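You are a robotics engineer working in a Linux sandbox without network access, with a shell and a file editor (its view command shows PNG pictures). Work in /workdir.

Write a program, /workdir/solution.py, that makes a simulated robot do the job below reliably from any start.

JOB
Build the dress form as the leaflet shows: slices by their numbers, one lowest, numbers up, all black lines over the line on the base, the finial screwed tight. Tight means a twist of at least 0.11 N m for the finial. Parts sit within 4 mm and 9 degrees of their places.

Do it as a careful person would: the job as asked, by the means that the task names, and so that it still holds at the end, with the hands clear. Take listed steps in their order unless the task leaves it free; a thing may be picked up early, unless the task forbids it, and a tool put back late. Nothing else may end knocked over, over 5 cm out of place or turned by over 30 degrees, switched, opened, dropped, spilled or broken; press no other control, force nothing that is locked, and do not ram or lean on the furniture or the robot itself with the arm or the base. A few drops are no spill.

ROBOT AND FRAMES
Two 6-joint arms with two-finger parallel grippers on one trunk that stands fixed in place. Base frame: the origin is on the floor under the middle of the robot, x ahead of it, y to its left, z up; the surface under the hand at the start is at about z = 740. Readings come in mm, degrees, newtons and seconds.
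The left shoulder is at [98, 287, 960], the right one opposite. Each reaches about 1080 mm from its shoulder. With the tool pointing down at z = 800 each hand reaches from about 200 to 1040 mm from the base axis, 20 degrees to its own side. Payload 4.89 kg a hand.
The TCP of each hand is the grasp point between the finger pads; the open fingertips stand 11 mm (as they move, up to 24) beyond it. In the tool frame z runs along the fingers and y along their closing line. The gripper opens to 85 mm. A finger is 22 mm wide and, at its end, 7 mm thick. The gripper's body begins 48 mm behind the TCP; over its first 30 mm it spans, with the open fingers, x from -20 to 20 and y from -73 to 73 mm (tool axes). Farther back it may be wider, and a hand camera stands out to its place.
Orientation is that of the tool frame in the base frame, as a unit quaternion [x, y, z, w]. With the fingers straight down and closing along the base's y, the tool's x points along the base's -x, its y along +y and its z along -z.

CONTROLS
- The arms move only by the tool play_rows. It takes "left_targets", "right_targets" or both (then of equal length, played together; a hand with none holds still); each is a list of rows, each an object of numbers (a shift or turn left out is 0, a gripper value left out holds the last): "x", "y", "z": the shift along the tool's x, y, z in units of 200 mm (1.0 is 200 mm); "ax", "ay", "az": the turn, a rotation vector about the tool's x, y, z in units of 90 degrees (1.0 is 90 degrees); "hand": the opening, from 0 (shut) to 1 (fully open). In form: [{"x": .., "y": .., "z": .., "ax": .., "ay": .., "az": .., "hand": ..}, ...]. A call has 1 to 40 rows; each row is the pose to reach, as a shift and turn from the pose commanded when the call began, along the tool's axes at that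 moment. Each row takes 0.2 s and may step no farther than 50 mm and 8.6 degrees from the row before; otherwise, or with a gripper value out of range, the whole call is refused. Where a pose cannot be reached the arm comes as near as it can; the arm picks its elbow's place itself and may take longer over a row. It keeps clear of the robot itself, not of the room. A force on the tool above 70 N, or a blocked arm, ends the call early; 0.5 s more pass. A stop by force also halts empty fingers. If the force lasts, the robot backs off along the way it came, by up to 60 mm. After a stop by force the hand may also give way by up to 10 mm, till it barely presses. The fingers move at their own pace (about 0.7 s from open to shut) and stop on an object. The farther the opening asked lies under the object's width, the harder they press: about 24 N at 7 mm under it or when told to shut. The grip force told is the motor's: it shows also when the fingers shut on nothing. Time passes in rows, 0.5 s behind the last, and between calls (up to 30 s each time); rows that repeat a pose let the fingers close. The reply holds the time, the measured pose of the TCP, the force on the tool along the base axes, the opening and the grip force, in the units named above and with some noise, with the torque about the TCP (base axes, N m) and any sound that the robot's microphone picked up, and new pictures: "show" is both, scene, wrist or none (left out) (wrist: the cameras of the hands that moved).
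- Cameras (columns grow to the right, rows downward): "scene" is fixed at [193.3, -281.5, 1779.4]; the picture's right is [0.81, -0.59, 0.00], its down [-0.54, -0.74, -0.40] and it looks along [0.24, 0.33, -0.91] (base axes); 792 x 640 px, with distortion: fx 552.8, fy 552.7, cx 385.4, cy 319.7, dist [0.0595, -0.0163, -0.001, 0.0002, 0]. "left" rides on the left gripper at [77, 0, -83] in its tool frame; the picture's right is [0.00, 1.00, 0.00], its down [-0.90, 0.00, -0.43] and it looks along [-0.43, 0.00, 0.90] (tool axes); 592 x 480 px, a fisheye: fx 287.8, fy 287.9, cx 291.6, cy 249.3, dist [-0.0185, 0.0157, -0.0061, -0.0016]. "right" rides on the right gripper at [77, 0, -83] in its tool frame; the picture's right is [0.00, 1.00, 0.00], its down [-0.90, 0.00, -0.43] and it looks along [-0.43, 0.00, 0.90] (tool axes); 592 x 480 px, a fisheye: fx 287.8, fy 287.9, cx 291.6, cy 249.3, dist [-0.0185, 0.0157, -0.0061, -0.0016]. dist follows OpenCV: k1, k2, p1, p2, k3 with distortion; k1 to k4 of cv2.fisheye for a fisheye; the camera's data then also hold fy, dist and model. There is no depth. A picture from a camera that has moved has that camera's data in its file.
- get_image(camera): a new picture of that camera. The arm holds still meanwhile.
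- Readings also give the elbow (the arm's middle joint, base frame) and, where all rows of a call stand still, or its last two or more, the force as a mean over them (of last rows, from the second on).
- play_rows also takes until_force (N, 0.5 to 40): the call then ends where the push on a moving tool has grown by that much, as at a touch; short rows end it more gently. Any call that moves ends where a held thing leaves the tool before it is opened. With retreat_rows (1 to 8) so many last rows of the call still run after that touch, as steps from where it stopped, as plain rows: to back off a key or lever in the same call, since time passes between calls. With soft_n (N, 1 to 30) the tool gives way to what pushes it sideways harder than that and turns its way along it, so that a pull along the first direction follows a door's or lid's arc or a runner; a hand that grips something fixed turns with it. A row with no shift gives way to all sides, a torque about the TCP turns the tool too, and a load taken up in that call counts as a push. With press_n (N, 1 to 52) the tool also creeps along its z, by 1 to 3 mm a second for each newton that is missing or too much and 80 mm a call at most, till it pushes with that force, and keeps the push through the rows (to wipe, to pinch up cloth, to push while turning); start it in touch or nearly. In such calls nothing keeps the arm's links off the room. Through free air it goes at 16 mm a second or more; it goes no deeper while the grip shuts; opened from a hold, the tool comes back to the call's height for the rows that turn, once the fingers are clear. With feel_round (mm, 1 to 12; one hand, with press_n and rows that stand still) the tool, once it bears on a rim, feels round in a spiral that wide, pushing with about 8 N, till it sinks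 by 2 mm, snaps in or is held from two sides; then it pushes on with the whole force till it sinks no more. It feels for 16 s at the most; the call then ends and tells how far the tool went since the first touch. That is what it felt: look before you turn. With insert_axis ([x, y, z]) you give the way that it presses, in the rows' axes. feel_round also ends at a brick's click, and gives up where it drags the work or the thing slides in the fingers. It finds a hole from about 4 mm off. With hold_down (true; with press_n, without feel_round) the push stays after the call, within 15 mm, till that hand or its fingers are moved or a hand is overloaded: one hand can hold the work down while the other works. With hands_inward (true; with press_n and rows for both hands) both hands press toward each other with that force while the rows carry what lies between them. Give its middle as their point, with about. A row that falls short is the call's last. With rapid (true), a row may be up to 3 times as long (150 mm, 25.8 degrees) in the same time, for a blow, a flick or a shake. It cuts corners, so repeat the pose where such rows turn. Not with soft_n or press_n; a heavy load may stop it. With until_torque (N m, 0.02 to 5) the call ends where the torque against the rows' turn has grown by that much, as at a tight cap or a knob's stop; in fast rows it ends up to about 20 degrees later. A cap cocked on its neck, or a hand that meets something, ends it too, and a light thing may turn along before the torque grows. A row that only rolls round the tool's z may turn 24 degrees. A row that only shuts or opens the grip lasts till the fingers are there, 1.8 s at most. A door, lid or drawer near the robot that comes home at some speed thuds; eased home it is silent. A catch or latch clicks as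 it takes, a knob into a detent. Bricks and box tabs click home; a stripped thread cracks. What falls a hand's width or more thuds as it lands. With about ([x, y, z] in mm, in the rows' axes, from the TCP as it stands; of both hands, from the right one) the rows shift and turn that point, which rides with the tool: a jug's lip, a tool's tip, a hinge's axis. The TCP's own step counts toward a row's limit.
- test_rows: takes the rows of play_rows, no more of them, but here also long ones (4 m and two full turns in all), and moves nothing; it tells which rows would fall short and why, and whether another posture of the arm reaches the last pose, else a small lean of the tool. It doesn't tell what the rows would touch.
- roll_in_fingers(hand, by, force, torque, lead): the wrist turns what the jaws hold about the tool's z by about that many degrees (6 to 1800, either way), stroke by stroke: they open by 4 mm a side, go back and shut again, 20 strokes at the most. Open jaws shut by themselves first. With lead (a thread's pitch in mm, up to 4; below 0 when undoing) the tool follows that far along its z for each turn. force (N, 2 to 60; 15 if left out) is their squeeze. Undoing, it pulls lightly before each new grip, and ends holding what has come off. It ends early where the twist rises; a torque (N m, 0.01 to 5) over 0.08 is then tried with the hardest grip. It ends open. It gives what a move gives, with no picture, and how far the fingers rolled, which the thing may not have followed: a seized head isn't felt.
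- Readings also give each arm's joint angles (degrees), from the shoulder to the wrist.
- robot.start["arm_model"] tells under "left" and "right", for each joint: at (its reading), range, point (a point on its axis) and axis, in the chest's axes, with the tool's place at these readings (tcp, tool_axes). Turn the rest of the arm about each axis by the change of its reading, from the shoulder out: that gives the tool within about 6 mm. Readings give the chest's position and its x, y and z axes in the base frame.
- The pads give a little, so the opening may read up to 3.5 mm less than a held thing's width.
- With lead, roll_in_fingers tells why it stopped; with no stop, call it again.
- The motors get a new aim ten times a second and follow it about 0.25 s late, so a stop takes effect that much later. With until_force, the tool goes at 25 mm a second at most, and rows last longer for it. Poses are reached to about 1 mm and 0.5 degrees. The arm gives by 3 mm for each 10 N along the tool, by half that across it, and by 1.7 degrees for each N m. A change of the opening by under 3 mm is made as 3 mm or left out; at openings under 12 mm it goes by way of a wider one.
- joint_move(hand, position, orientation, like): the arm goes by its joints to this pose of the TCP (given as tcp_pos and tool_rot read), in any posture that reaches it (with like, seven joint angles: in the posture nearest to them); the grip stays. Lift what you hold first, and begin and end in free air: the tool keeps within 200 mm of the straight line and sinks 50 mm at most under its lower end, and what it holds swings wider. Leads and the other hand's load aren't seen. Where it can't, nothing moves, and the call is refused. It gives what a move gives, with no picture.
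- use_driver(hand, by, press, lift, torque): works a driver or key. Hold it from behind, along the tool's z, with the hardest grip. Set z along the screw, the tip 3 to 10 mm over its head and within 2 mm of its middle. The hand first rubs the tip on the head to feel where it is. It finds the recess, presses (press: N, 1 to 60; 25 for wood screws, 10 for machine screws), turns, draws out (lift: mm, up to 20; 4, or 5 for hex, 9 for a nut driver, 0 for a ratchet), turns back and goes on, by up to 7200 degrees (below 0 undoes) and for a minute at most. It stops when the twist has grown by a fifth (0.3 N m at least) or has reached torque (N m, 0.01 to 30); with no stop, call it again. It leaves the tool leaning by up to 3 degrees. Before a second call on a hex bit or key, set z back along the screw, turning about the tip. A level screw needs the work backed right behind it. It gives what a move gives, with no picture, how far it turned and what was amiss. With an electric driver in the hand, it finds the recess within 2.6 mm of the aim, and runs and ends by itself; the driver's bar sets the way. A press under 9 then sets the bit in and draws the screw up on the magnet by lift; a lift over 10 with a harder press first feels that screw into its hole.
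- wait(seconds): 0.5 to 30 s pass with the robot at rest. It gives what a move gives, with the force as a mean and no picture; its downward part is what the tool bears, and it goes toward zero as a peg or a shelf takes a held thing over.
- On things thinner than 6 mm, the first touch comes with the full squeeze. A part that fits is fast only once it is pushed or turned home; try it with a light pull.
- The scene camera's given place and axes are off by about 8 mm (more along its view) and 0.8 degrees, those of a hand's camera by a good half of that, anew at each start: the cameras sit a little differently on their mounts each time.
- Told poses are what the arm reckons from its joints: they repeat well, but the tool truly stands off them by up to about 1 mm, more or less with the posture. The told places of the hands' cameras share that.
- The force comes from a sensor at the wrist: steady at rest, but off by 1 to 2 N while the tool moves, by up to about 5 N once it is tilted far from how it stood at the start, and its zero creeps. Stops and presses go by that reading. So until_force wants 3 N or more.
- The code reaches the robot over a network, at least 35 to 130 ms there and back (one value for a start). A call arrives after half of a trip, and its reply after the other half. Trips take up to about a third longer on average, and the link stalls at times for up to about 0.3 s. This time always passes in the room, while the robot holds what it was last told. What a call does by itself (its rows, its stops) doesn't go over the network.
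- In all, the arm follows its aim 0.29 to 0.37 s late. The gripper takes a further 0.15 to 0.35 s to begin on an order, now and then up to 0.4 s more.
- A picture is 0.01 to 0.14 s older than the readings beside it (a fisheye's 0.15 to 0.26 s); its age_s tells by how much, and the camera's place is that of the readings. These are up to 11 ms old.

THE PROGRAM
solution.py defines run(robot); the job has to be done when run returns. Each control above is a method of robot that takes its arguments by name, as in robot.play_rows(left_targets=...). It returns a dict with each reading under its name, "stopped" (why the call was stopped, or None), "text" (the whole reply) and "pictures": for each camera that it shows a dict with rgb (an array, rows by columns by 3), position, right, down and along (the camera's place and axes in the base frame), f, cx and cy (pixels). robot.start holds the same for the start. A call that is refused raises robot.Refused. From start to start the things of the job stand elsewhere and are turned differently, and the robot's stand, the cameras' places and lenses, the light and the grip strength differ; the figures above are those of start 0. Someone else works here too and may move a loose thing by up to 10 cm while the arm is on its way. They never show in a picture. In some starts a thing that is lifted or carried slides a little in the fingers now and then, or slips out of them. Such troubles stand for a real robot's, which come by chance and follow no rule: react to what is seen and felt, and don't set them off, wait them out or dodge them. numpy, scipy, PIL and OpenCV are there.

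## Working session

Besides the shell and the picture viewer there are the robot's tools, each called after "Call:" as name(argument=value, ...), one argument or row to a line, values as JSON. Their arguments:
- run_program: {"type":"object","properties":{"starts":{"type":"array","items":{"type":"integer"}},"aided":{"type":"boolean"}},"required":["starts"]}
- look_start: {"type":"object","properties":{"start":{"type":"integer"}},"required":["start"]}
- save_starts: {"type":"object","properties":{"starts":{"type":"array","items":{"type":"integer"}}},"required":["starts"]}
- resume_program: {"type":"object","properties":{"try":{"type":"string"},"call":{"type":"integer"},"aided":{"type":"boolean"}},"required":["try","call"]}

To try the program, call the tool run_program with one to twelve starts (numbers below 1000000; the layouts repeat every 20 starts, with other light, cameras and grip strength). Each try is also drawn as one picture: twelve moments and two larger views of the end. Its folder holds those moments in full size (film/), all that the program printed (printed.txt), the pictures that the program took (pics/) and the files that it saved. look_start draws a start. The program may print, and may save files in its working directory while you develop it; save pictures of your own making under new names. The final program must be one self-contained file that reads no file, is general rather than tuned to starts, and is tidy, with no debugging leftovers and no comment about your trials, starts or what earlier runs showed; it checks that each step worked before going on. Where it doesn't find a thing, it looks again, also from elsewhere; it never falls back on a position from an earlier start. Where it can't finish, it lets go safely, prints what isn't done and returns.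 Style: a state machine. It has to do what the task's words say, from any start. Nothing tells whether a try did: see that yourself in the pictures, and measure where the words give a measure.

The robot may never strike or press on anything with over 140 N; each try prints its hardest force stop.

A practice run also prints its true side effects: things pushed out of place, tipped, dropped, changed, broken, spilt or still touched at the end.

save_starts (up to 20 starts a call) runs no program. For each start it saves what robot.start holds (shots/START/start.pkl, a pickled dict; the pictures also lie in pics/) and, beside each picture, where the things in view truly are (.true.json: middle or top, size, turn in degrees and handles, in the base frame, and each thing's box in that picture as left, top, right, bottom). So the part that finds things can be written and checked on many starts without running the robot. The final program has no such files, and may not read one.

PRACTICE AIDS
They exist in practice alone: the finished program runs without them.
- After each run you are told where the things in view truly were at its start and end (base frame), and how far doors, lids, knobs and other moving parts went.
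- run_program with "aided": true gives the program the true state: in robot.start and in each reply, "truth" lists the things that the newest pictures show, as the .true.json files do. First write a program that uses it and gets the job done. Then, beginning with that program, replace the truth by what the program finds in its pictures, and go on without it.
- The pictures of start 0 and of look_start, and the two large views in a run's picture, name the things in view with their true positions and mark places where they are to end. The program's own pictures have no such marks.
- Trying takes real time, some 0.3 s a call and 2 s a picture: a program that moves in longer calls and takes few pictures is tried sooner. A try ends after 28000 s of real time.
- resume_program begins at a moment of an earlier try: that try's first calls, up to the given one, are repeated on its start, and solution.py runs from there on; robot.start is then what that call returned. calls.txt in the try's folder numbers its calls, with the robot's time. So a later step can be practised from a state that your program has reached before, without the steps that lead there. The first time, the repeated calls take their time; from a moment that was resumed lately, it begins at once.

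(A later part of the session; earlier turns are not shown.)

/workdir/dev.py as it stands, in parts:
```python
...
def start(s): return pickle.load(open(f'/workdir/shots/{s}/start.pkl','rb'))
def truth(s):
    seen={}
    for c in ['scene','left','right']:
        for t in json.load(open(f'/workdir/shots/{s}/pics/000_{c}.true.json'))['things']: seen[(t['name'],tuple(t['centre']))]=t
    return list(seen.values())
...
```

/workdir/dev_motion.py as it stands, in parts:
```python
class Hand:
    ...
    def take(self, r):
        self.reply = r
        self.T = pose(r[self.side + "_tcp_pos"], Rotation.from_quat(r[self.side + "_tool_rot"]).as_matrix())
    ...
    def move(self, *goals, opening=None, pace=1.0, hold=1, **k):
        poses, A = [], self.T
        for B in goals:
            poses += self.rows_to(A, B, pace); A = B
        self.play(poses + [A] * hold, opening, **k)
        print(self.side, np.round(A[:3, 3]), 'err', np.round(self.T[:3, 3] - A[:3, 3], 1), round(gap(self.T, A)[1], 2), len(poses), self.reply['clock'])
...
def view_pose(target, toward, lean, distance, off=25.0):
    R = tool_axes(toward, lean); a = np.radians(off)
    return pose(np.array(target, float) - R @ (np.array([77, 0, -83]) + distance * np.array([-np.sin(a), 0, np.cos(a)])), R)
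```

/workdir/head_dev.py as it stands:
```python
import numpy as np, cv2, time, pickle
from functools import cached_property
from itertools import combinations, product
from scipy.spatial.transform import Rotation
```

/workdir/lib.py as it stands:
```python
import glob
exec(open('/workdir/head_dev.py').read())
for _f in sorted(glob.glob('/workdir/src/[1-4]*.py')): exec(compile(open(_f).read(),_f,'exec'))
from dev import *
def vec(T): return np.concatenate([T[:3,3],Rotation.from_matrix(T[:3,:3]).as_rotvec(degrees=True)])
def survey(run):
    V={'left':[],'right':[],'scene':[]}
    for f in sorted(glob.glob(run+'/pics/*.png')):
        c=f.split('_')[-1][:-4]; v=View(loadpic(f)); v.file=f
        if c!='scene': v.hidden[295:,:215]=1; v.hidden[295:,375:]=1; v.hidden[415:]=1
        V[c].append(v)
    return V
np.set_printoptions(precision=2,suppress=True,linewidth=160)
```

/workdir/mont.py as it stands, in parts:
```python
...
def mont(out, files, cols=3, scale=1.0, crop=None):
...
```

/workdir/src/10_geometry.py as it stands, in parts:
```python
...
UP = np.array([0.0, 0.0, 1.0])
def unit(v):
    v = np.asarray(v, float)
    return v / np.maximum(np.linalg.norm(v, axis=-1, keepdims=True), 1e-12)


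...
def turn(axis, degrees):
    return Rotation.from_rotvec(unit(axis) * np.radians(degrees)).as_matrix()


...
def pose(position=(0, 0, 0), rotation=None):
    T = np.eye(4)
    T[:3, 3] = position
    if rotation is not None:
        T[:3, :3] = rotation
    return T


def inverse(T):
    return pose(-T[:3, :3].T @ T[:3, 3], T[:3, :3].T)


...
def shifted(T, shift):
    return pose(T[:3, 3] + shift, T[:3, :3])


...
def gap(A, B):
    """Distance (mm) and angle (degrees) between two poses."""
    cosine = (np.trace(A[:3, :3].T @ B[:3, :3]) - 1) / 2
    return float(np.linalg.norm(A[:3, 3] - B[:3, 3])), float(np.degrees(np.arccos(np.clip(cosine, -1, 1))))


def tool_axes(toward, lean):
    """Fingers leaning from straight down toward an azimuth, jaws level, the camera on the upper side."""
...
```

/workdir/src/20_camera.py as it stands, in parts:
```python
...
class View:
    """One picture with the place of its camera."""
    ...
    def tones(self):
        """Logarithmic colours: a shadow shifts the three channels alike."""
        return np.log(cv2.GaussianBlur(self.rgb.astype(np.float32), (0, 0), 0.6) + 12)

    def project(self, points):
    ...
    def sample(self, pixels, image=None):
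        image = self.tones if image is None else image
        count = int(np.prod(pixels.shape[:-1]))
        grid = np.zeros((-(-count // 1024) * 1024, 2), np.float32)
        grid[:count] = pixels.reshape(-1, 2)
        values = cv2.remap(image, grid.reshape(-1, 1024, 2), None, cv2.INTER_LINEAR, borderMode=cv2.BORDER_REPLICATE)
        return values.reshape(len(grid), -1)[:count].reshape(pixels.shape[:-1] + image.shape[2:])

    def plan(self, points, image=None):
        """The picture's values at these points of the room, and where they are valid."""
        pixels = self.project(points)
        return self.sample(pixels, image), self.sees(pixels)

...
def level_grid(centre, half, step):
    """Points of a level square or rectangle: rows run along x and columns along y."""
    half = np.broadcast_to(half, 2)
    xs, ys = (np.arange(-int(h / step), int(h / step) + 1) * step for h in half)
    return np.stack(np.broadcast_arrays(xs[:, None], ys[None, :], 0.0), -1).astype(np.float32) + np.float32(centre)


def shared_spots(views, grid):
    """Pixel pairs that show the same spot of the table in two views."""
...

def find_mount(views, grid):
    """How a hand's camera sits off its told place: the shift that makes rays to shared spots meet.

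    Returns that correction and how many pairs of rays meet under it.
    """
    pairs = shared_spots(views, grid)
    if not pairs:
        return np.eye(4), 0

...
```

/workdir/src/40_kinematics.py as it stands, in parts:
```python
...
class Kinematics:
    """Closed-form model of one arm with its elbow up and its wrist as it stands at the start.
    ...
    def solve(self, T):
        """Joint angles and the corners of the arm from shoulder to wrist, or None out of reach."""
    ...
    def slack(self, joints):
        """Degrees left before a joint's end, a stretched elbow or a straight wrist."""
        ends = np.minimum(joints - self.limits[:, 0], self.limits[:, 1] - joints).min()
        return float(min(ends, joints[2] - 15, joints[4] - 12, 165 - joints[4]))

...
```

View /workdir/tmp/a.png

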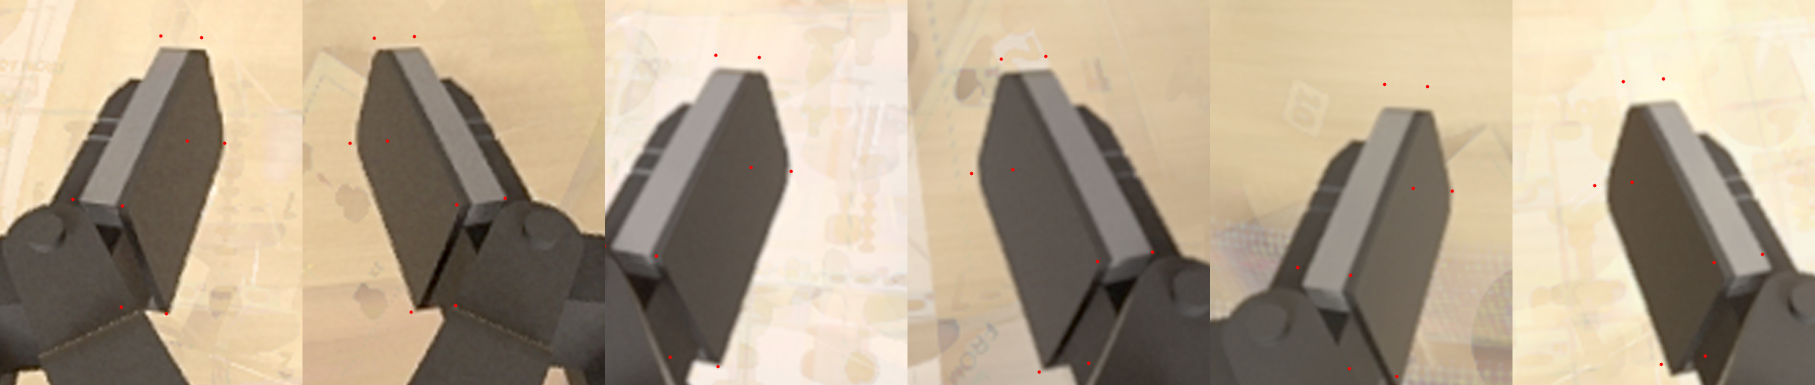

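```bash
cd /workdir && cat > t_fing.py <<'E'
from lib import *
import pickle,os
runs=[0,1,2,3,4,7,8,10,11,14,15,16]
data=[]
for s in runs:
    V=survey(f'runs/004_start{s}'); b=truth(s)[0]['centre']; d=start(s)
    for side,sg in (('left',1),('right',-1)):
        g=level_grid([b[0],b[1]+sg*200,748],(330,350),1.0)
        views=V[side][1:]
        M,n=find_mount(views,g)
        pairs=shared_spots(views,g)
        def heights(M):
            Z=[]
            for i,j,ri,rj in pairs:
                A,B=views[i].told@M,views[j].told@M
                a,bb=ri@A[:3,:3].T,rj@B[:3,:3].T; w=B[:3,3]-A[:3,3]; c=(a*bb).sum(1)
                t=((a@w)-c*(bb@w))/(1-c*c); ok=c<0.97
                Z.append((A[2,3]+t*a[:,2])[ok])
            return np.concatenate(Z)
        z=heights(M); zt=np.median(z[(z>736)&(z<744)]); zt=np.median(z[abs(z-zt)<2.5])
        m=d['arm_model'][side]; T=pose(d[side+'_tcp_pos'],Rotation.from_matrix(np.array(m['tool_axes']).T).as_matrix())
        told=inverse(T)@View(d['pictures'][side]).told
        im=np.percentile([v.rgb for v in V[side]],70,axis=0).astype(np.uint8)
        data.append((s,side,M,told,zt,im,d['pictures'][side],d[side+'_grip_width']))
        print(s,side,vec(M),'table',round(zt,2),vec(told)[:3],np.histogram(z,np.arange(736,765,2))[0])
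pickle.dump(data,open('tmp/fing.pkl','wb'))
E
python3 t_fing.py
```

```text
0 left [-1.2   0.55 -4.38  0.18  0.47 -0.13] table 740.1 [ 77.03  -0.09 -83.78] [ 19  38  42  20  27  48  42  30  34  45  99 612 546  59]
0 right [ 1.18  1.27  0.29 -0.47  0.11  0.42] table 740.14 [ 77.38  -0.33 -82.22] [ 10  41  46  15  18  29  23  16   9  29  48 328 328  27]
1 left [ 0.13 -1.55 -3.88  0.14  0.12 -0.23] table 740.34 [ 77.08  -0.38 -83.91] [  9  17  14  18  20  26  38  24  35  45 107 556 493  70]
1 right [-0.18  1.74 10.73 -0.14  0.04 -0.27] table 741.51 [ 77.14  -0.69 -82.65] [  2  13  15  18  12  22  20  11  13  19  32  98 238  45]
2 left [ 2.59 -0.77  0.42  0.06 -0.19  0.29] table 740.03 [ 76.62  -0.43 -83.87] [ 23  42  33  34  40  51  28  33  48 102 141 772 150  25]
2 right [-1.72 -0.17 -8.31  0.06  0.15  0.11] table 739.85 [ 77.31  -0.48 -82.48] [  5  23  18   9  13  15  11  11  13  33  82 333 187  44]
3 left [ 0.73 -2.9  -0.34  0.07 -0.29  0.01] table 740.62 [ 77.2   -0.55 -84.31] [ 13  15  28  21  23  36  39  27  33  52 121 614 350  48]
3 right [-4.57 -4.98  1.64  0.51  0.04  0.15] table 739.96 [ 77.61  -0.15 -82.39] [  8  23  19  11  26  13   9  21  19  27  41 194 424  57]
4 left [-0.32 -3.18  7.76  0.01  0.17  0.13] table 739.7 [ 77.08  -0.37 -83.92] [  9  36  23  19  28  43  27  13  18  35  80 742 529 116]
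4 right [-2.2   1.56  1.55 -0.66 -0.01  0.39] table 740.02 [ 77.64  -0.33 -82.56] [ 23  27  29  24  24  34  29  34  23  43  96 443 150  30]
7 left [ 4.59  3.7   1.09 -0.74  0.05 -0.09] table 741.06 [ 76.98  -0.33 -83.72] [ 12  11  14  15  22  27  19  20  23  31  92 581 219  23]
7 right [ 2.04  4.44 -8.96 -0.16 -0.35  0.04] table 739.48 [ 77.21  -0.39 -82.49] [  9  47  21   9  18  21  18  18  19  34  83 447  84  18]
8 left [1.03 2.25 3.1  0.31 0.08 0.16] table 739.56 [ 76.73  -0.42 -84.06] [ 27  54  48  36  43  41  33  28  51  51 119 656 318  38]
8 right [ 0.67 -2.67  3.76 -0.29 -0.12  0.12] table 740.35 [ 77.2   -0.48 -82.4 ] [ 12  17  19  18  21  34  45  24  29  33  61 240 408  38]
10 left [ 2.09 -1.27 10.69 -0.43 -0.08  0.01] table 740.3 [ 76.96  -0.29 -83.85] [  8  34  43  20  20  24  25  15  26  34  61 328 525  41]
10 right [ 1.12  0.76  3.68  0.    0.19 -0.6 ] table 739.93 [ 77.55  -0.52 -81.85] [ 13  23  25  10  14  18  27  19  20  33  50 223 344  58]
11 left [ 4.59  2.59 -7.78  0.07  0.48  0.01] table 739.99 [ 76.91  -0.41 -83.91] [  7  36  35  11  20  21  23  19  24  27 101 598 310  27]
11 right [-2.24  1.51  2.76 -0.13  0.21  0.16] table 739.81 [ 77.36  -0.47 -82.44] [  8  39  34  15   5  13  23  12   9  11  34 254 466  28]
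14 left [ 4.76 -3.05  6.93 -0.39 -0.12  0.39] table 739.7 [ 77.14  -0.43 -83.76] [ 13  35  28  12  14  15  13  18  23  22  57 585 399  27]
14 right [-2.55  0.55  9.72 -0.04 -0.31  0.28] table 740.24 [ 77.4   -0.43 -82.5 ] [ 18  49  47  41  33  33  45  33  30  30  46 296 274  52]
15 left [ 1.47 -1.84 -1.07  0.25 -0.14 -0.25] table 739.65 [ 77.17  -0.41 -83.92] [ 13  37  24  21  30  48  22  25  31  60 247 767 221  37]
15 right [ 3.28  6.11  4.84 -0.3   0.28 -0.29] table 740.48 [ 77.23  -0.28 -82.37] [  9  26  42  26  27  29  41  23  31  35  52 341 317  39]
16 left [ 0.25  2.76 -4.54 -0.41  0.17  0.02] table 739.88 [ 76.73  -0.25 -83.67] [ 14  30  21  24  28  39  56  24  31  37 142 685 245  34]
16 right [-5.92  6.46  4.58  0.19  0.16  0.15] table 740.34 [ 77.33  -0.27 -82.07] [ 14  31  39  18  26  18  37  32  43  72 101 203 238  32]
```

```bash
cd /workdir && cat >> src/20_camera.py <<'E'
E
python3 - <<'E'
import re
s=open('/workdir/src/20_camera.py').read()
a=s.index('def find_mount')
s=s[:a]+'''def find_fingers(views, opening):
    """Sight rays along the straight edges of the open fingers, with a point and direction of each edge."""
    view = copy.copy(views[0])
    view.T = MOUNT
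    usual = np.percentile([v.tones.mean(2) for v in views], 70, axis=0).astype(np.float32)
    edges, reach = [], np.arange(-32, 32.1, 0.25)
    for side in (1, -1):
        for first, last, outward in FINGER_EDGES:
            first, last, outward = (np.multiply(v, (1, side, 1)) for v in (first, last, outward))
            points = np.linspace(first, last, 7) + (0, side * opening / 2, 0)
            edges.append((points, unit(last - first), outward))

    def steps(shift):
        """How much brighter it gets outward at each edge point, for each slide of the point."""
        found = []
        for points, way, outward in edges:
            pixels = view.project(points)
            tangent = unit(pixels[-1] - pixels[0])
            normal = np.array([tangent[1], -tangent[0]])
            normal *= np.sign(normal @ (view.project(points[3] + outward) - pixels[3]))
            spots = view.project(points + shift)[:, None] + reach[:, None] * normal
            tone = np.exp(view.sample(spots, usual))
            found.append((spots[:, 4:-4], tone[:, 8:] - tone[:, :-8]))
        return found

    def contrast(shift):
        return sum(step[:, np.abs(reach[4:-4]) < 1.3].max(1).mean() for _, step in steps(shift))

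    shifts = [MOUNT[:3, :3] @ s for s in product(np.arange(-10, 10.1, 1.0), np.arange(-10, 10.1, 1.0), (0,))]
    best = np.zeros(3)
    return edges, steps, contrast


'''+s[a:]
E
cat > t_fing2.py <<'E'
from lib import *
data=pickle.load(open('tmp/fing.pkl','rb'))
MOUNT=pose([77,0,-83],turn([0,1,0],-25.5)@turn(UP,90))
E=[((9,1.5,11),(9,5.5,11),(0,0,1)),((-11,0,0),(-11,0,-20),(-1,-1,0)),((11,7,9),(11,7,3),(0,1,0))]
out=[]
for s,side,M,told,zt,im,pic,w in data:
    v=View(pic); v.T=told@M; g=cv2.GaussianBlur(im.astype(np.float32).mean(2),(0,0),0.6); row=[]
    for sy in (1,-1):
        for a,b,o in E:
            a,b,o=(np.multiply(x,(1,sy,1)) for x in (a,b,o)); P=np.linspace(a,b,7)+(0,sy*w/2,0)
            px=v.project(P); t=unit(px[-1]-px[0]); n=np.array([t[1],-t[0]]); n*=np.sign(n@(v.project(P[3]+o)-px[3]))
            r=np.arange(-10,10.1,.125); tone=v.sample(px[:,None]+r[:,None]*n,g).mean(0); st=tone[16:]-tone[:-16]
            row.append(r[8:-8][st.argmax()])
    out.append(row+[zt-740]); print(s,side,np.array(out[-1]))
out=np.array(out); print(out[::2].mean(0),out[1::2].mean(0),out[::2].std(0),out[1::2].std(0))
E
python3 t_fing2.py
```

```text
0 left [-1.12 -1.25 -0.12 -1.    0.88 -1.75  0.1 ]
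0 right [-1.38 -1.   -0.5  -1.5   1.25 -2.25  0.14]
1 left [-1.   -1.12 -0.5  -1.62  0.25 -1.88  0.34]
1 right [-2.38 -1.12 -0.5  -2.62  0.25 -1.12  1.51]
2 left [-1.75  0.75 -2.   -1.75  0.62 -2.12  0.03]
2 right [-0.62  0.25 -1.88 -1.   -1.12 -0.38 -0.15]
3 left [-1.38 -1.62 -0.12 -1.12  0.5  -2.25  0.62]
3 right [-2.62 -2.62 -8.75 -2.75  2.   -2.62 -0.04]
4 left [-0.88 -2.5   0.88 -1.12  1.88 -2.88 -0.3 ]
4 right [-0.62 -1.25 -0.12 -0.5   1.25 -2.5   0.02]
7 left [-1.25 -0.75 -1.12 -1.38  0.88 -2.38  1.06]
7 right [-1.75  0.38 -2.   -1.75  1.   -2.25 -0.52]
8 left [-0.38 -1.12 -0.25 -0.75  0.75 -1.75 -0.44]
8 right [-1.12 -0.25 -1.12 -1.5   0.12 -1.12  0.35]
10 left [-2.12 -0.38 -1.38 -2.25  0.5  -2.    0.3 ]
10 right [-0.75 -0.88 -0.62 -0.5   0.38 -1.38 -0.07]
11 left [-1.5  -0.5  -1.12 -0.88  0.25 -2.   -0.01]
11 right [-1.5  -0.75 -0.62 -1.    0.12 -1.12 -0.19]
14 left [-0.88 -0.75 -0.38 -1.38 -0.12 -1.12 -0.3 ]
14 right [-3.12 -0.38 -1.   -3.25  0.88 -2.25  0.24]
15 left [-1.5  -0.88 -0.88 -1.5   1.   -2.62 -0.35]
15 right [-0.62 -0.75 -0.62 -0.5  -0.38 -0.88  0.48]
16 left [-1.62  0.12 -1.62 -1.75  0.88 -2.38 -0.12]
16 right [-1.12 -0.25 -1.12 -0.88  0.62 -1.75  0.34]
[-1.28 -0.83 -0.72 -1.38  0.69 -2.09  0.08] [-1.47 -0.72 -1.57 -1.48  0.53 -1.64  0.17] [0.45 0.79 0.76 0.41 0.48 0.44 0.42] [0.81 0.76 2.23 0.91 0.79 0.7  0.48]
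```

```bash
cd /workdir
cat > exp.py <<'E'
def run(robot):
    import builtins
    logf=open('log.txt','w')
    globals()['print']=lambda *a: (builtins.print(*a,file=logf),logf.flush())
    tr=robot.start['truth']
    b=np.array(tr[0]['centre']); b[2]=740
    H={s:Hand(robot,s) for s in ('left','right')}
    log=[]
    def pic(h,tag,cam=None):
        p=h.pic(cam); log.append((tag,cam or h.side,p,{k:v for k,v in h.reply.items() if k not in('pictures','truth')})); 
    for s,sg in (('left',1),('right',-1)):
        h=H[s]
        h.move(pose([*h.T[:2,3],1100],h.T[:3,:3]),pose([520,-50+sg*250,1100],tool_axes(180,0))); pic(h,'survey')
    things=[(t['name'],t['centre']) for t in tr[1:]]+[('finial',(587,-125,760)),('neck',(600,205,750)),('cap',(517,-263,752)),('s12',(322,197,754))]
    for s,sg in (('left',1),('right',-1)):
        h=H[s]
        V=[((110,130),180,0,370,20),((90,310),180,10,280,20),((-20,330),180+sg*50,20,270,20),((-130,330),180+sg*90,5,270,10),((-130,170),180+sg*60,25,270,20),((-40,220),180-sg*10,25,270,20),((20,190),180-sg*65,15,330,20)]
        for (x,y),az,lean,d,off in V:
            h.move(view_pose(b+[x,sg*y,0],az,lean,d,off)); pic(h,'survey')
        if MODE==0:
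          for k,(name,c) in enumerate(things):
            if (c[1]-b[1])*sg<0: continue
            for az,lean,d,off in ((180,0,150,0),(180,0,150,28),(180,-28,125,22),(180+sg*90,0,150,28)):
                T=view_pose(c,az,lean,d,off)
                if T[2,3]<800: T[2,3]=800
                if not h.kin.solve(T) or h.kin.slack(h.kin.solve(T)[0])<3 or np.linalg.norm(T[:2,3]-b[:2])<100: print('skip',name); continue
                h.move(T,hold=2); pic(h,(k,name))
        h.move(pose([*h.T[:2,3],1080],h.T[:3,:3]),pose([450,b[1]+sg*330,1080],tool_axes(180,0)))
    if MODE==1:
        L,R=H['left'],H['right']
        # base and rod
        for az,lean,d,off,z in ((180,0,130,25,1010),(180,-30,110,15,1005),(-90,0,130,25,1010),(-90,-35,110,15,1005),(-130,-40,100,10,1000),(-79,60,115,30,1010),(-79,60,115,15,1010)):
            T=view_pose([b[0],b[1],z],az,lean,d,off)
            L.move(shifted(L.T,[0,0,1100-L.T[2,3]]),shifted(T,[0,0,1100-T[2,3]]),T if T[2,3]>1035 else shifted(T,[0,0,1035-T[2,3]]),hold=2); pic(L,'rod')
        L.move(shifted(L.T,[0,0,1100-L.T[2,3]]),pose([b[0]-30,b[1]+150,1100],tool_axes(-90,0)))
        for az,lean,p in ((180,-20,[-110,0,60]),(180,-35,[-90,0,45])):
            L.move(pose(b+[p[0],150,150],tool_axes(az,lean)),pose(b+[p[0],0,150],tool_axes(az,lean)),pose(b+p,tool_axes(az,lean)),hold=2); pic(L,'base')
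            L.move(pose(b+[p[0],0,150],tool_axes(az,lean)),pose(b+[p[0],150,150],tool_axes(az,lean)))
        L.move(pose([400,200,1150],tool_axes(180,0)))
        L.move(pose([450,90,1150],tool_axes(180,0)))
        R.move(pose([450,-300,1200],tool_axes(90,40)),pose([450,-150,1120],tool_axes(90,65)))
        for az in (180,-90):
            L.move(pose([450,90,1150],tool_axes(az,0)))
            for w in (85,50,20):
                L.move(L.T,opening=w,hold=5); TL=L.T.copy(); print('open',w,L.reply['left_grip_width'])
                pic(L,('grip',az,w),'right')
        L.move(pose([450,250,1100],tool_axes(180,0)),opening=85)
        R.move(pose([450,-350,1100],tool_axes(180,0)))
        # settling
        A=pose([400,250,1000],tool_axes(-90,60))
        L.move(A)
        for d in ([0,-45,0],[0,45,0],[30,0,0],[0,0,20]):
            A=shifted(A,d); L.move(A)
            for i in range(3):
                L.take(robot.wait(seconds=0.5)); print('  wait',L.T[:3,3]-A[:3,3],gap(L.T,A)[1])
            for i in range(3): L.move(A,hold=0)
        # touch
        for w,az,lean in ((85,180,0),(50,180,0),(25,180,0),(85,-90,0),(60,180,60),(30,180,60)):
            A=pose(b+[-150,0,40],tool_axes(az,lean)) if lean==0 else pose(b+[-150,30,40],tool_axes(-130,lean))
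            L.move(shifted(A,[0,0,100]),A,opening=w,hold=3)
            L.move(shifted(A,[0,0,-40]),until_force=3)
            print('touch',w,lean,L.reply['text'])
            L.take(robot.wait(seconds=0.5)); print(L.T[:3,3],L.reply['left_force'])
            L.move(shifted(A,[0,0,100]))
    pickle.dump(log,open('log.pkl','wb'))
E
(cat head_dev.py src/10_geometry.py src/40_kinematics.py dev_motion.py exp.py; echo "MODE=0") > solution.py
sed -i "s/    log=\[\]/    log=[]\n    global MODE; MODE=0 if abs(robot.start['pictures']['scene']['f']-552.8)<0.2 else 1/" solution.py; grep -n MODE solution.py | head -3
```

```text
202:    global MODE; MODE=0 if abs(robot.start['pictures']['scene']['f']-552.8)<0.2 else 1
214:        if MODE==0:
223:    if MODE==1:
```

Call:
run_program(
  starts=[0,20],
  aided=true,
)

```text
start 0: the program ran to its end; ended at 267 s after 172 calls; force stops 0; side effects: none; picture: runs/005_start0/film.png
truly, at the start (base frame, mm): dress form base middle [508.0, 43.0, 875.0], turned 11.0 degrees; stem ball middle [383.0, -166.0, 762.0], turned 92.0 degrees; pin dish middle [617.0, 302.0, 751.0], turned -160.0 degrees; stem column middle [425.0, 190.0, 765.0], turned 7.0 degrees; hip plate middle [492.0, -144.0, 752.0], turned 82.0 degrees; body slice middle [456.0, -354.0, 754.0], turned -44.0 degrees; body slice middle [315.0, 314.0, 754.0], turned -165.0 degrees; body slice middle [337.0, -82.0, 752.0], turned 90.0 degrees; body slice middle [407.0, 415.0, 754.0], turned -98.0 degrees; body slice middle [511.0, 264.0, 754.0], turned 31.0 degrees; body slice middle [305.0, -384.0, 754.0], turned -74.0 degrees; body slice middle [309.0, 405.0, 754.0], turned 127.0 degrees; body slice middle [397.0, -234.0, 754.0],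 turned -93.0 degrees; body slice middle [402.0, 315.0, 754.0], turned -91.0 degrees; body slice middle [318.0, -239.0, 754.0], turned -84.0 degrees; body slice middle [501.0, 429.0, 754.0], turned -180.0 degrees
truly, at the end (base frame, mm): dress form base middle [508.0, 43.0, 875.0], turned 11.0 degrees; stem ball middle [383.0, -166.0, 762.0], turned 92.0 degrees; pin dish middle [617.0, 302.0, 751.0], turned -160.0 degrees; stem column middle [425.0, 190.0, 765.0], turned 7.0 degrees; hip plate middle [492.0, -144.0, 752.0], turned 82.0 degrees; body slice middle [456.0, -354.0, 754.0], turned -44.0 degrees; body slice middle [315.0, 314.0, 754.0], turned -165.0 degrees; body slice middle [337.0, -82.0, 752.0], turned 90.0 degrees; body slice middle [407.0, 415.0, 754.0], turned -98.0 degrees; body slice middle [511.0, 264.0, 754.0], turned 31.0 degrees; body slice middle [305.0, -384.0, 754.0], turned -74.0 degrees; body slice middle [309.0, 405.0, 754.0], turned 127.0 degrees; body slice middle [397.0, -234.0, 754.0], turned -93.0 degrees; body slice middle [402.0, 315.0, 754.0], turned -91.0 degrees; body slice middle [318.0, -239.0, 754.0], turned -84.0 degrees; body slice middle [501.0, 429.0, 754.0], turned -180.0 degrees

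start 20: the program ran to its end; ended at 230 s after 127 calls; force stops 0; side effects: none; picture: runs/005_start20/film.png
truly, at the start (base frame, mm): dress form base middle [508.0, 43.0, 875.0], turned 11.0 degrees; stem ball middle [383.0, -166.0, 762.0], turned 92.0 degrees; pin dish middle [617.0, 302.0, 751.0], turned -160.0 degrees; stem column middle [425.0, 190.0, 765.0], turned 7.0 degrees; hip plate middle [492.0, -144.0, 752.0], turned 82.0 degrees; body slice middle [456.0, -354.0, 754.0], turned -44.0 degrees; body slice middle [315.0, 314.0, 754.0], turned -165.0 degrees; body slice middle [337.0, -82.0, 752.0], turned 90.0 degrees; body slice middle [407.0, 415.0, 754.0], turned -98.0 degrees; body slice middle [511.0, 264.0, 754.0], turned 31.0 degrees; body slice middle [305.0, -384.0, 754.0], turned -74.0 degrees; body slice middle [309.0, 405.0, 754.0], turned 127.0 degrees; body slice middle [397.0, -234.0, 754.0], turned -93.0 degrees; body slice middle [402.0, 315.0, 754.0], turned -91.0 degrees; body slice middle [318.0, -239.0, 754.0], turned -84.0 degrees; body slice middle [501.0, 429.0, 754.0], turned -180.0 degrees
truly, at the end (base frame, mm): dress form base middle [508.0, 43.0, 875.0], turned 11.0 degrees; stem ball middle [383.0, -166.0, 762.0], turned 92.0 degrees; pin dish middle [617.0, 302.0, 751.0], turned -160.0 degrees; stem column middle [424.0, 191.0, 765.0], turned 7.0 degrees; hip plate middle [492.0, -144.0, 752.0], turned 82.0 degrees; body slice middle [456.0, -354.0, 754.0], turned -44.0 degrees; body slice middle [315.0, 314.0, 754.0], turned -165.0 degrees; body slice middle [337.0, -82.0, 752.0], turned 90.0 degrees; body slice middle [407.0, 415.0, 754.0], turned -98.0 degrees; body slice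 middle [511.0, 264.0, 754.0], turned 31.0 degrees; body slice middle [305.0, -384.0, 754.0], turned -74.0 degrees; body slice middle [309.0, 405.0, 754.0], turned 127.0 degrees; body slice middle [397.0, -234.0, 754.0], turned -93.0 degrees; body slice middle [402.0, 315.0, 754.0], turned -91.0 degrees; body slice middle [318.0, -239.0, 754.0], turned -84.0 degrees; body slice middle [501.0, 429.0, 754.0], turned -180.0 degrees
```

```bash
cd /workdir
grep -n -A22 'open 20' runs/005_start20/log.txt | tail -20 | cut -c1-90; grep -E -A18 '^touch' runs/005_start20/log.txt | grep -E 'touch|left_tcp|left_force|left_grip|stopped' | cut -c1-160; grep -B0 -A1 -E '^chest axes' runs/005_start20/log.txt | grep -v -E 'chest|--'; grep stopped runs/005_start20/log.txt | head -2
python3 - <<'E'
from lib import *
L=pickle.load(open('runs/005_start20/log.pkl','rb'))
for side in ('left','right'):
    D=np.array([vec(inverse(pose(r[side+'_tcp_pos'],Rotation.from_quat(r[side+'_tool_rot']).as_matrix()))@View(p).told) for t,c,p,r in L if c==side and t in('survey','rod','base')])
    print(side,D.mean(0),D.std(0))
E
```

```text
51-left [ 400.  250. 1000.] err [0.2 0.2 0.7] 0.12 16 145.1
52-left [ 400.  205. 1000.] err [ 0.2 -0.2 -0.3] 0.31 3 146.7
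53-  wait [ 0.1  0.  -0.4] 0.26265768402991235
54-  wait [ 0.1  0.  -0.4] 0.30518960114456045
55-  wait [ 0.1  0.  -0.4] 0.30518960114456045
56-left [ 400.  205. 1000.] err [ 0.1  0.  -0.3] 0.26 1 151.0
57-left [ 400.  205. 1000.] err [-0.2  0.   0.6] 0.26 1 152.0
58-left [ 400.  205. 1000.] err [ 0.   0.  -0.3] 0.53 1 153.0
59-left [ 400.  250. 1000.] err [-0.3  0.  -0.4] 0.33 3 154.6
60-  wait [-0.3  0.  -0.5] 0.32826570706649383
61-  wait [-0.3  0.  -0.5] 0.32826570706649383
62-  wait [-0.3  0.  -0.5] 0.32826570706649383
63-left [ 400.  250. 1000.] err [ 0.3  0.1 -0.2] 0.2 1 159.0
64-left [ 400.  250. 1000.] err [0.7 0.1 1.1] 0.12 1 160.0
65-left [ 400.  250. 1000.] err [-0.5 -0.1 -0.3] 0.41 1 161.0
66-left [ 430.  250. 1000.] err [-0.7  0.1  0.1] 0.12 2 162.6
67-  wait [-0.8  0.1  0.1] 0.11595654232789489
68-  wait [-0.8  0.1  0.1] 0.11595654232789489
69-  wait [-0.8  0.1  0.1] 0.11595654232789489
70-left [ 430.  250. 1000.] err [ 0.4 -0.1  0.3] 0.12 1 167.0
touch 85 0 clock: 184.6
left_tcp_pos: [357.7, 43.0, 751.0]
left_force: [-0.4, -1.0, 1.9]
left_grip_width: 85.2
touch 50 0 clock: 192.2
left_tcp_pos: [357.5, 43.3, 760.7]
left_force: [-0.2, -0.5, 0.9]
left_grip_width: 50.3
touch 25 0 clock: 199.7
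left_tcp_pos: [357.8, 42.8, 763.7]
left_force: [0.4, -0.2, 1.9]
left_grip_width: 25.2
touch 85 0 clock: 210.3
left_tcp_pos: [357.6, 42.7, 750.8]
left_force: [-0.5, -0.3, 2.4]
left_grip_width: 85.2
touch 60 60 clock: 219.7
left_tcp_pos: [359.1, 72.1, 770.1]
left_force: [1.0, -0.8, -0.4]
left_grip_width: 60.0
touch 30 60 clock: 227.0
left_tcp_pos: [359.1, 72.6, 770.3]
left_force: [0.9, -1.1, -0.7]
left_grip_width: 29.9
stops so far: 1
stops so far: 1
stops so far: 1
stops so far: 1
stops so far: 1
stops so far: 1
stopped stopped in row 13 (right hand): the arm was blocked (forearm on something outside); the commanded pose is now the measured one
stopped stopped in row 3 (left hand): the force on the tool changed by as much as was asked; the commanded pose now lies on the row's line, as far along as the tool got
left [ 77.    -0.34 -83.75 -20.01 -19.99  88.35] [0.12 0.16 0.17 0.05 0.06 0.04]
right [ 77.4   -0.37 -82.39 -20.01 -19.95  88.33] [0.2  0.16 0.17 0.05 0.05 0.04]
```

```bash
cd /workdir
grep -A1 'stopped in row 13' runs/005_start20/log.txt | cut -c1-200; python3 - <<'E'
from lib import *
L=pickle.load(open('runs/005_start20/log.pkl','rb')); st=start(0)
k=Kinematics('right',st)
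MT={'left':pose([77,-0.35,-83.8],turn([0,1,0],-25.5)@turn(UP,90)),'right':pose([77.4,-0.4,-82.4],turn([0,1,0],-25.5)@turn(UP,90))}
ims=[]
for t,c,p,r in L:
    if t[0]=='grip':
        if t[1:]==(180,85): print(k.solve(View(p).told@inverse(MT['right']))[1])
        v=View(p); T=pose(r['left_tcp_pos'],Rotation.from_quat(r['left_tool_rot']).as_matrix()); print(t,T[:3,3],v.eye)
        ims.append(p['rgb'][:,:,::-1])
mont('tmp/a.png',[ims[0],ims[3],ims[4]],3)
E
```

```text
stopped stopped in row 13 (right hand): the arm was blocked (forearm on something outside); the commanded pose is now the measured one
right [ 450. -150. 1120.] err [  -0.2 -146.7   56. ] 37.85 21 112.7
[[ 107.38 -294.72  960.2 ]
 [  -6.48 -251.69 1367.35]
 [ -53.86 -377.07 1367.35]
 [ 311.26 -515.06 1403.26]
 [ 358.64 -389.67 1403.26]
 [ 450.04 -424.22 1381.61]]
('grip', 180, 85) [ 450.4   90.3 1149.8] [ 425.  -277.7 1284.8]
('grip', 180, 50) [ 450.5   90.5 1149.6] [ 425.  -277.7 1284.8]
('grip', 180, 20) [ 450.    90.2 1149.5] [ 425.  -277.7 1284.8]
('grip', -90, 85) [ 450.3   90.1 1149.8] [ 425.  -277.7 1284.8]
('grip', -90, 50) [ 450.2   90.2 1150.8] [ 425.  -277.7 1284.8]
('grip', -90, 20) [ 450.4   89.6 1150.7] [ 425.  -277.7 1284.8]
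```

View /workdir/tmp/a.png

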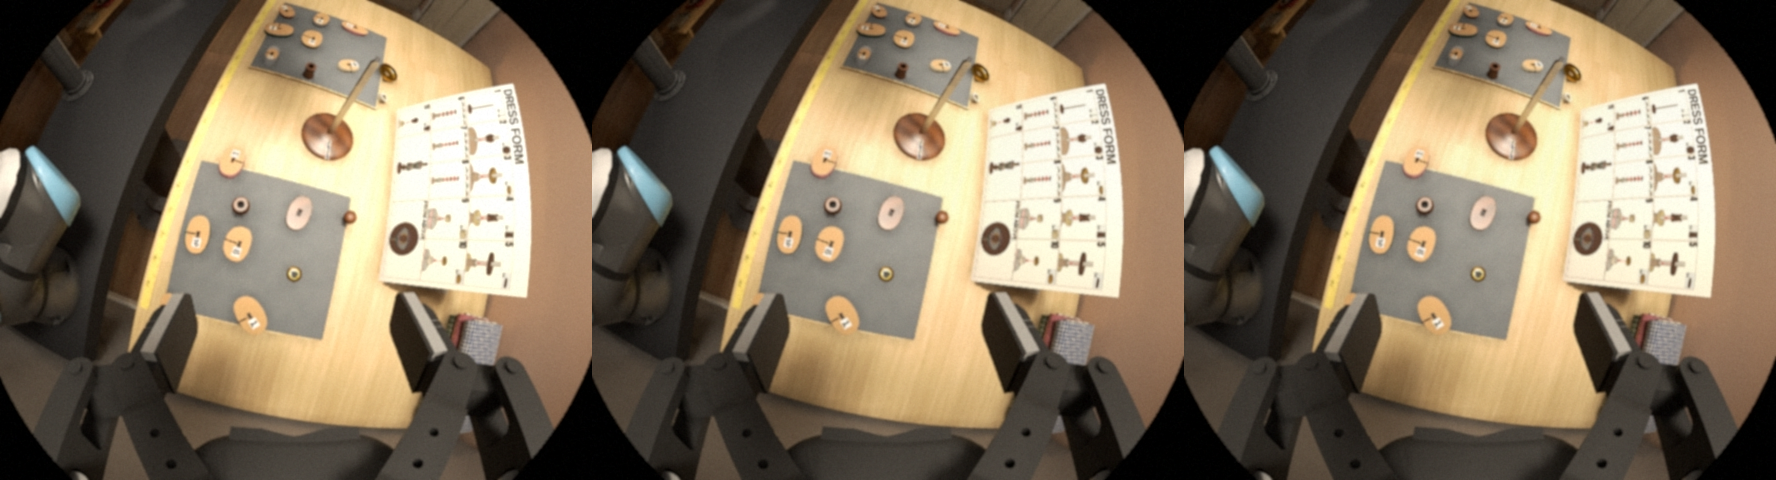

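```bash
cd /workdir && cat > cal_cache.py <<'E'
from lib import *
out={}
for s in [0,1,2,3,4,7,8,10,11,14,15,16]:
    V=survey(f'runs/004_start{s}'); b=truth(s)[0]['centre']
    for side,sg in (('left',1),('right',-1)):
        out['004',s,side]=find_mount(V[side][1:],level_grid([b[0],b[1]+sg*200,748],(330,350),1.0))[0]
for s in (0,20):
    L=pickle.load(open(f'runs/005_start{s}/log.pkl','rb')); b=truth(0)[0]['centre']
    for side,sg in (('left',1),('right',-1)):
        V=[View(p) for t,c,p,r in L if c==side and t=='survey']
        for v in V: v.hidden[295:,:215]=1; v.hidden[295:,375:]=1; v.hidden[415:]=1
        out['005',s,side]=find_mount(V,level_grid([b[0],b[1]+sg*200,748],(330,350),1.0))[0]
pickle.dump(out,open('tmp/mounts.pkl','wb'))
E
python3 cal_cache.py; cat >> lib.py <<'E'
import os
MOUNTS=pickle.load(open('/workdir/tmp/mounts.pkl','rb'))
def calibrated(s):
    V=survey(f'/workdir/runs/004_start{s}')
    for side in ('left','right'):
        for v in V[side]: v.T=v.told@MOUNTS['004',s,side]
    return V
def closeups(s):
    out=[]
    for t,c,p,r in pickle.load(open(f'/workdir/runs/005_start{s}/log.pkl','rb')):
        v=View(p); v.T=v.told@MOUNTS['005',s,c]; v.hidden[295:,:215]=1; v.hidden[295:,375:]=1; v.hidden[415:]=1; out.append((t,v))
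    return out
E
python3 - <<'E'
from lib import *
ims=[]
for s in [0,1,2,3,4,7,8,10,11,14,15,16]:
    V=calibrated(s); b=truth(s)[0]['centre']
    g=level_grid([b[0]+50,b[1]-250,740],(450,550),2.5)
    rgb,ok=V['right'][1].plan(g,V['right'][1].rgb); t,_=V['right'][1].plan(g)
    warm=(t[...,0]-t[...,2]); 
    rows=slice(110,220); prof=np.median(t[rows].mean(2),0); w=np.median(warm[rows],0)
    d=prof[3:]-prof[:-3]; ys=g[0,:,1]; k=np.argmax(np.where(ys[:-3]<b[1]-500,d,-9))
    print(s,round(ys[k]+3.75-b[1]),round(float(d[k]),2),w[[k-8,k+11]])
    if s in (0,4,14): ims.append(rgb[::-1,::-1,::-1])
mont('tmp/a.png',ims,3)
E
```

```text
0 -596 0.48 [0.33 0.59]
1 -609 0.41 [0.26 0.45]
2 -594 0.42 [0.17 0.43]
3 -609 0.43 [0.27 0.52]
4 -604 0.45 [0.2  0.47]
7 -601 0.46 [0.3  0.51]
8 -579 0.52 [0.29 0.55]
10 -586 0.44 [0.17 0.39]
11 -581 0.49 [0.32 0.59]
14 -616 0.51 [0.29 0.5 ]
15 -626 0.45 [0.33 0.6 ]
16 -604 0.5 [0.3 0.5]
```

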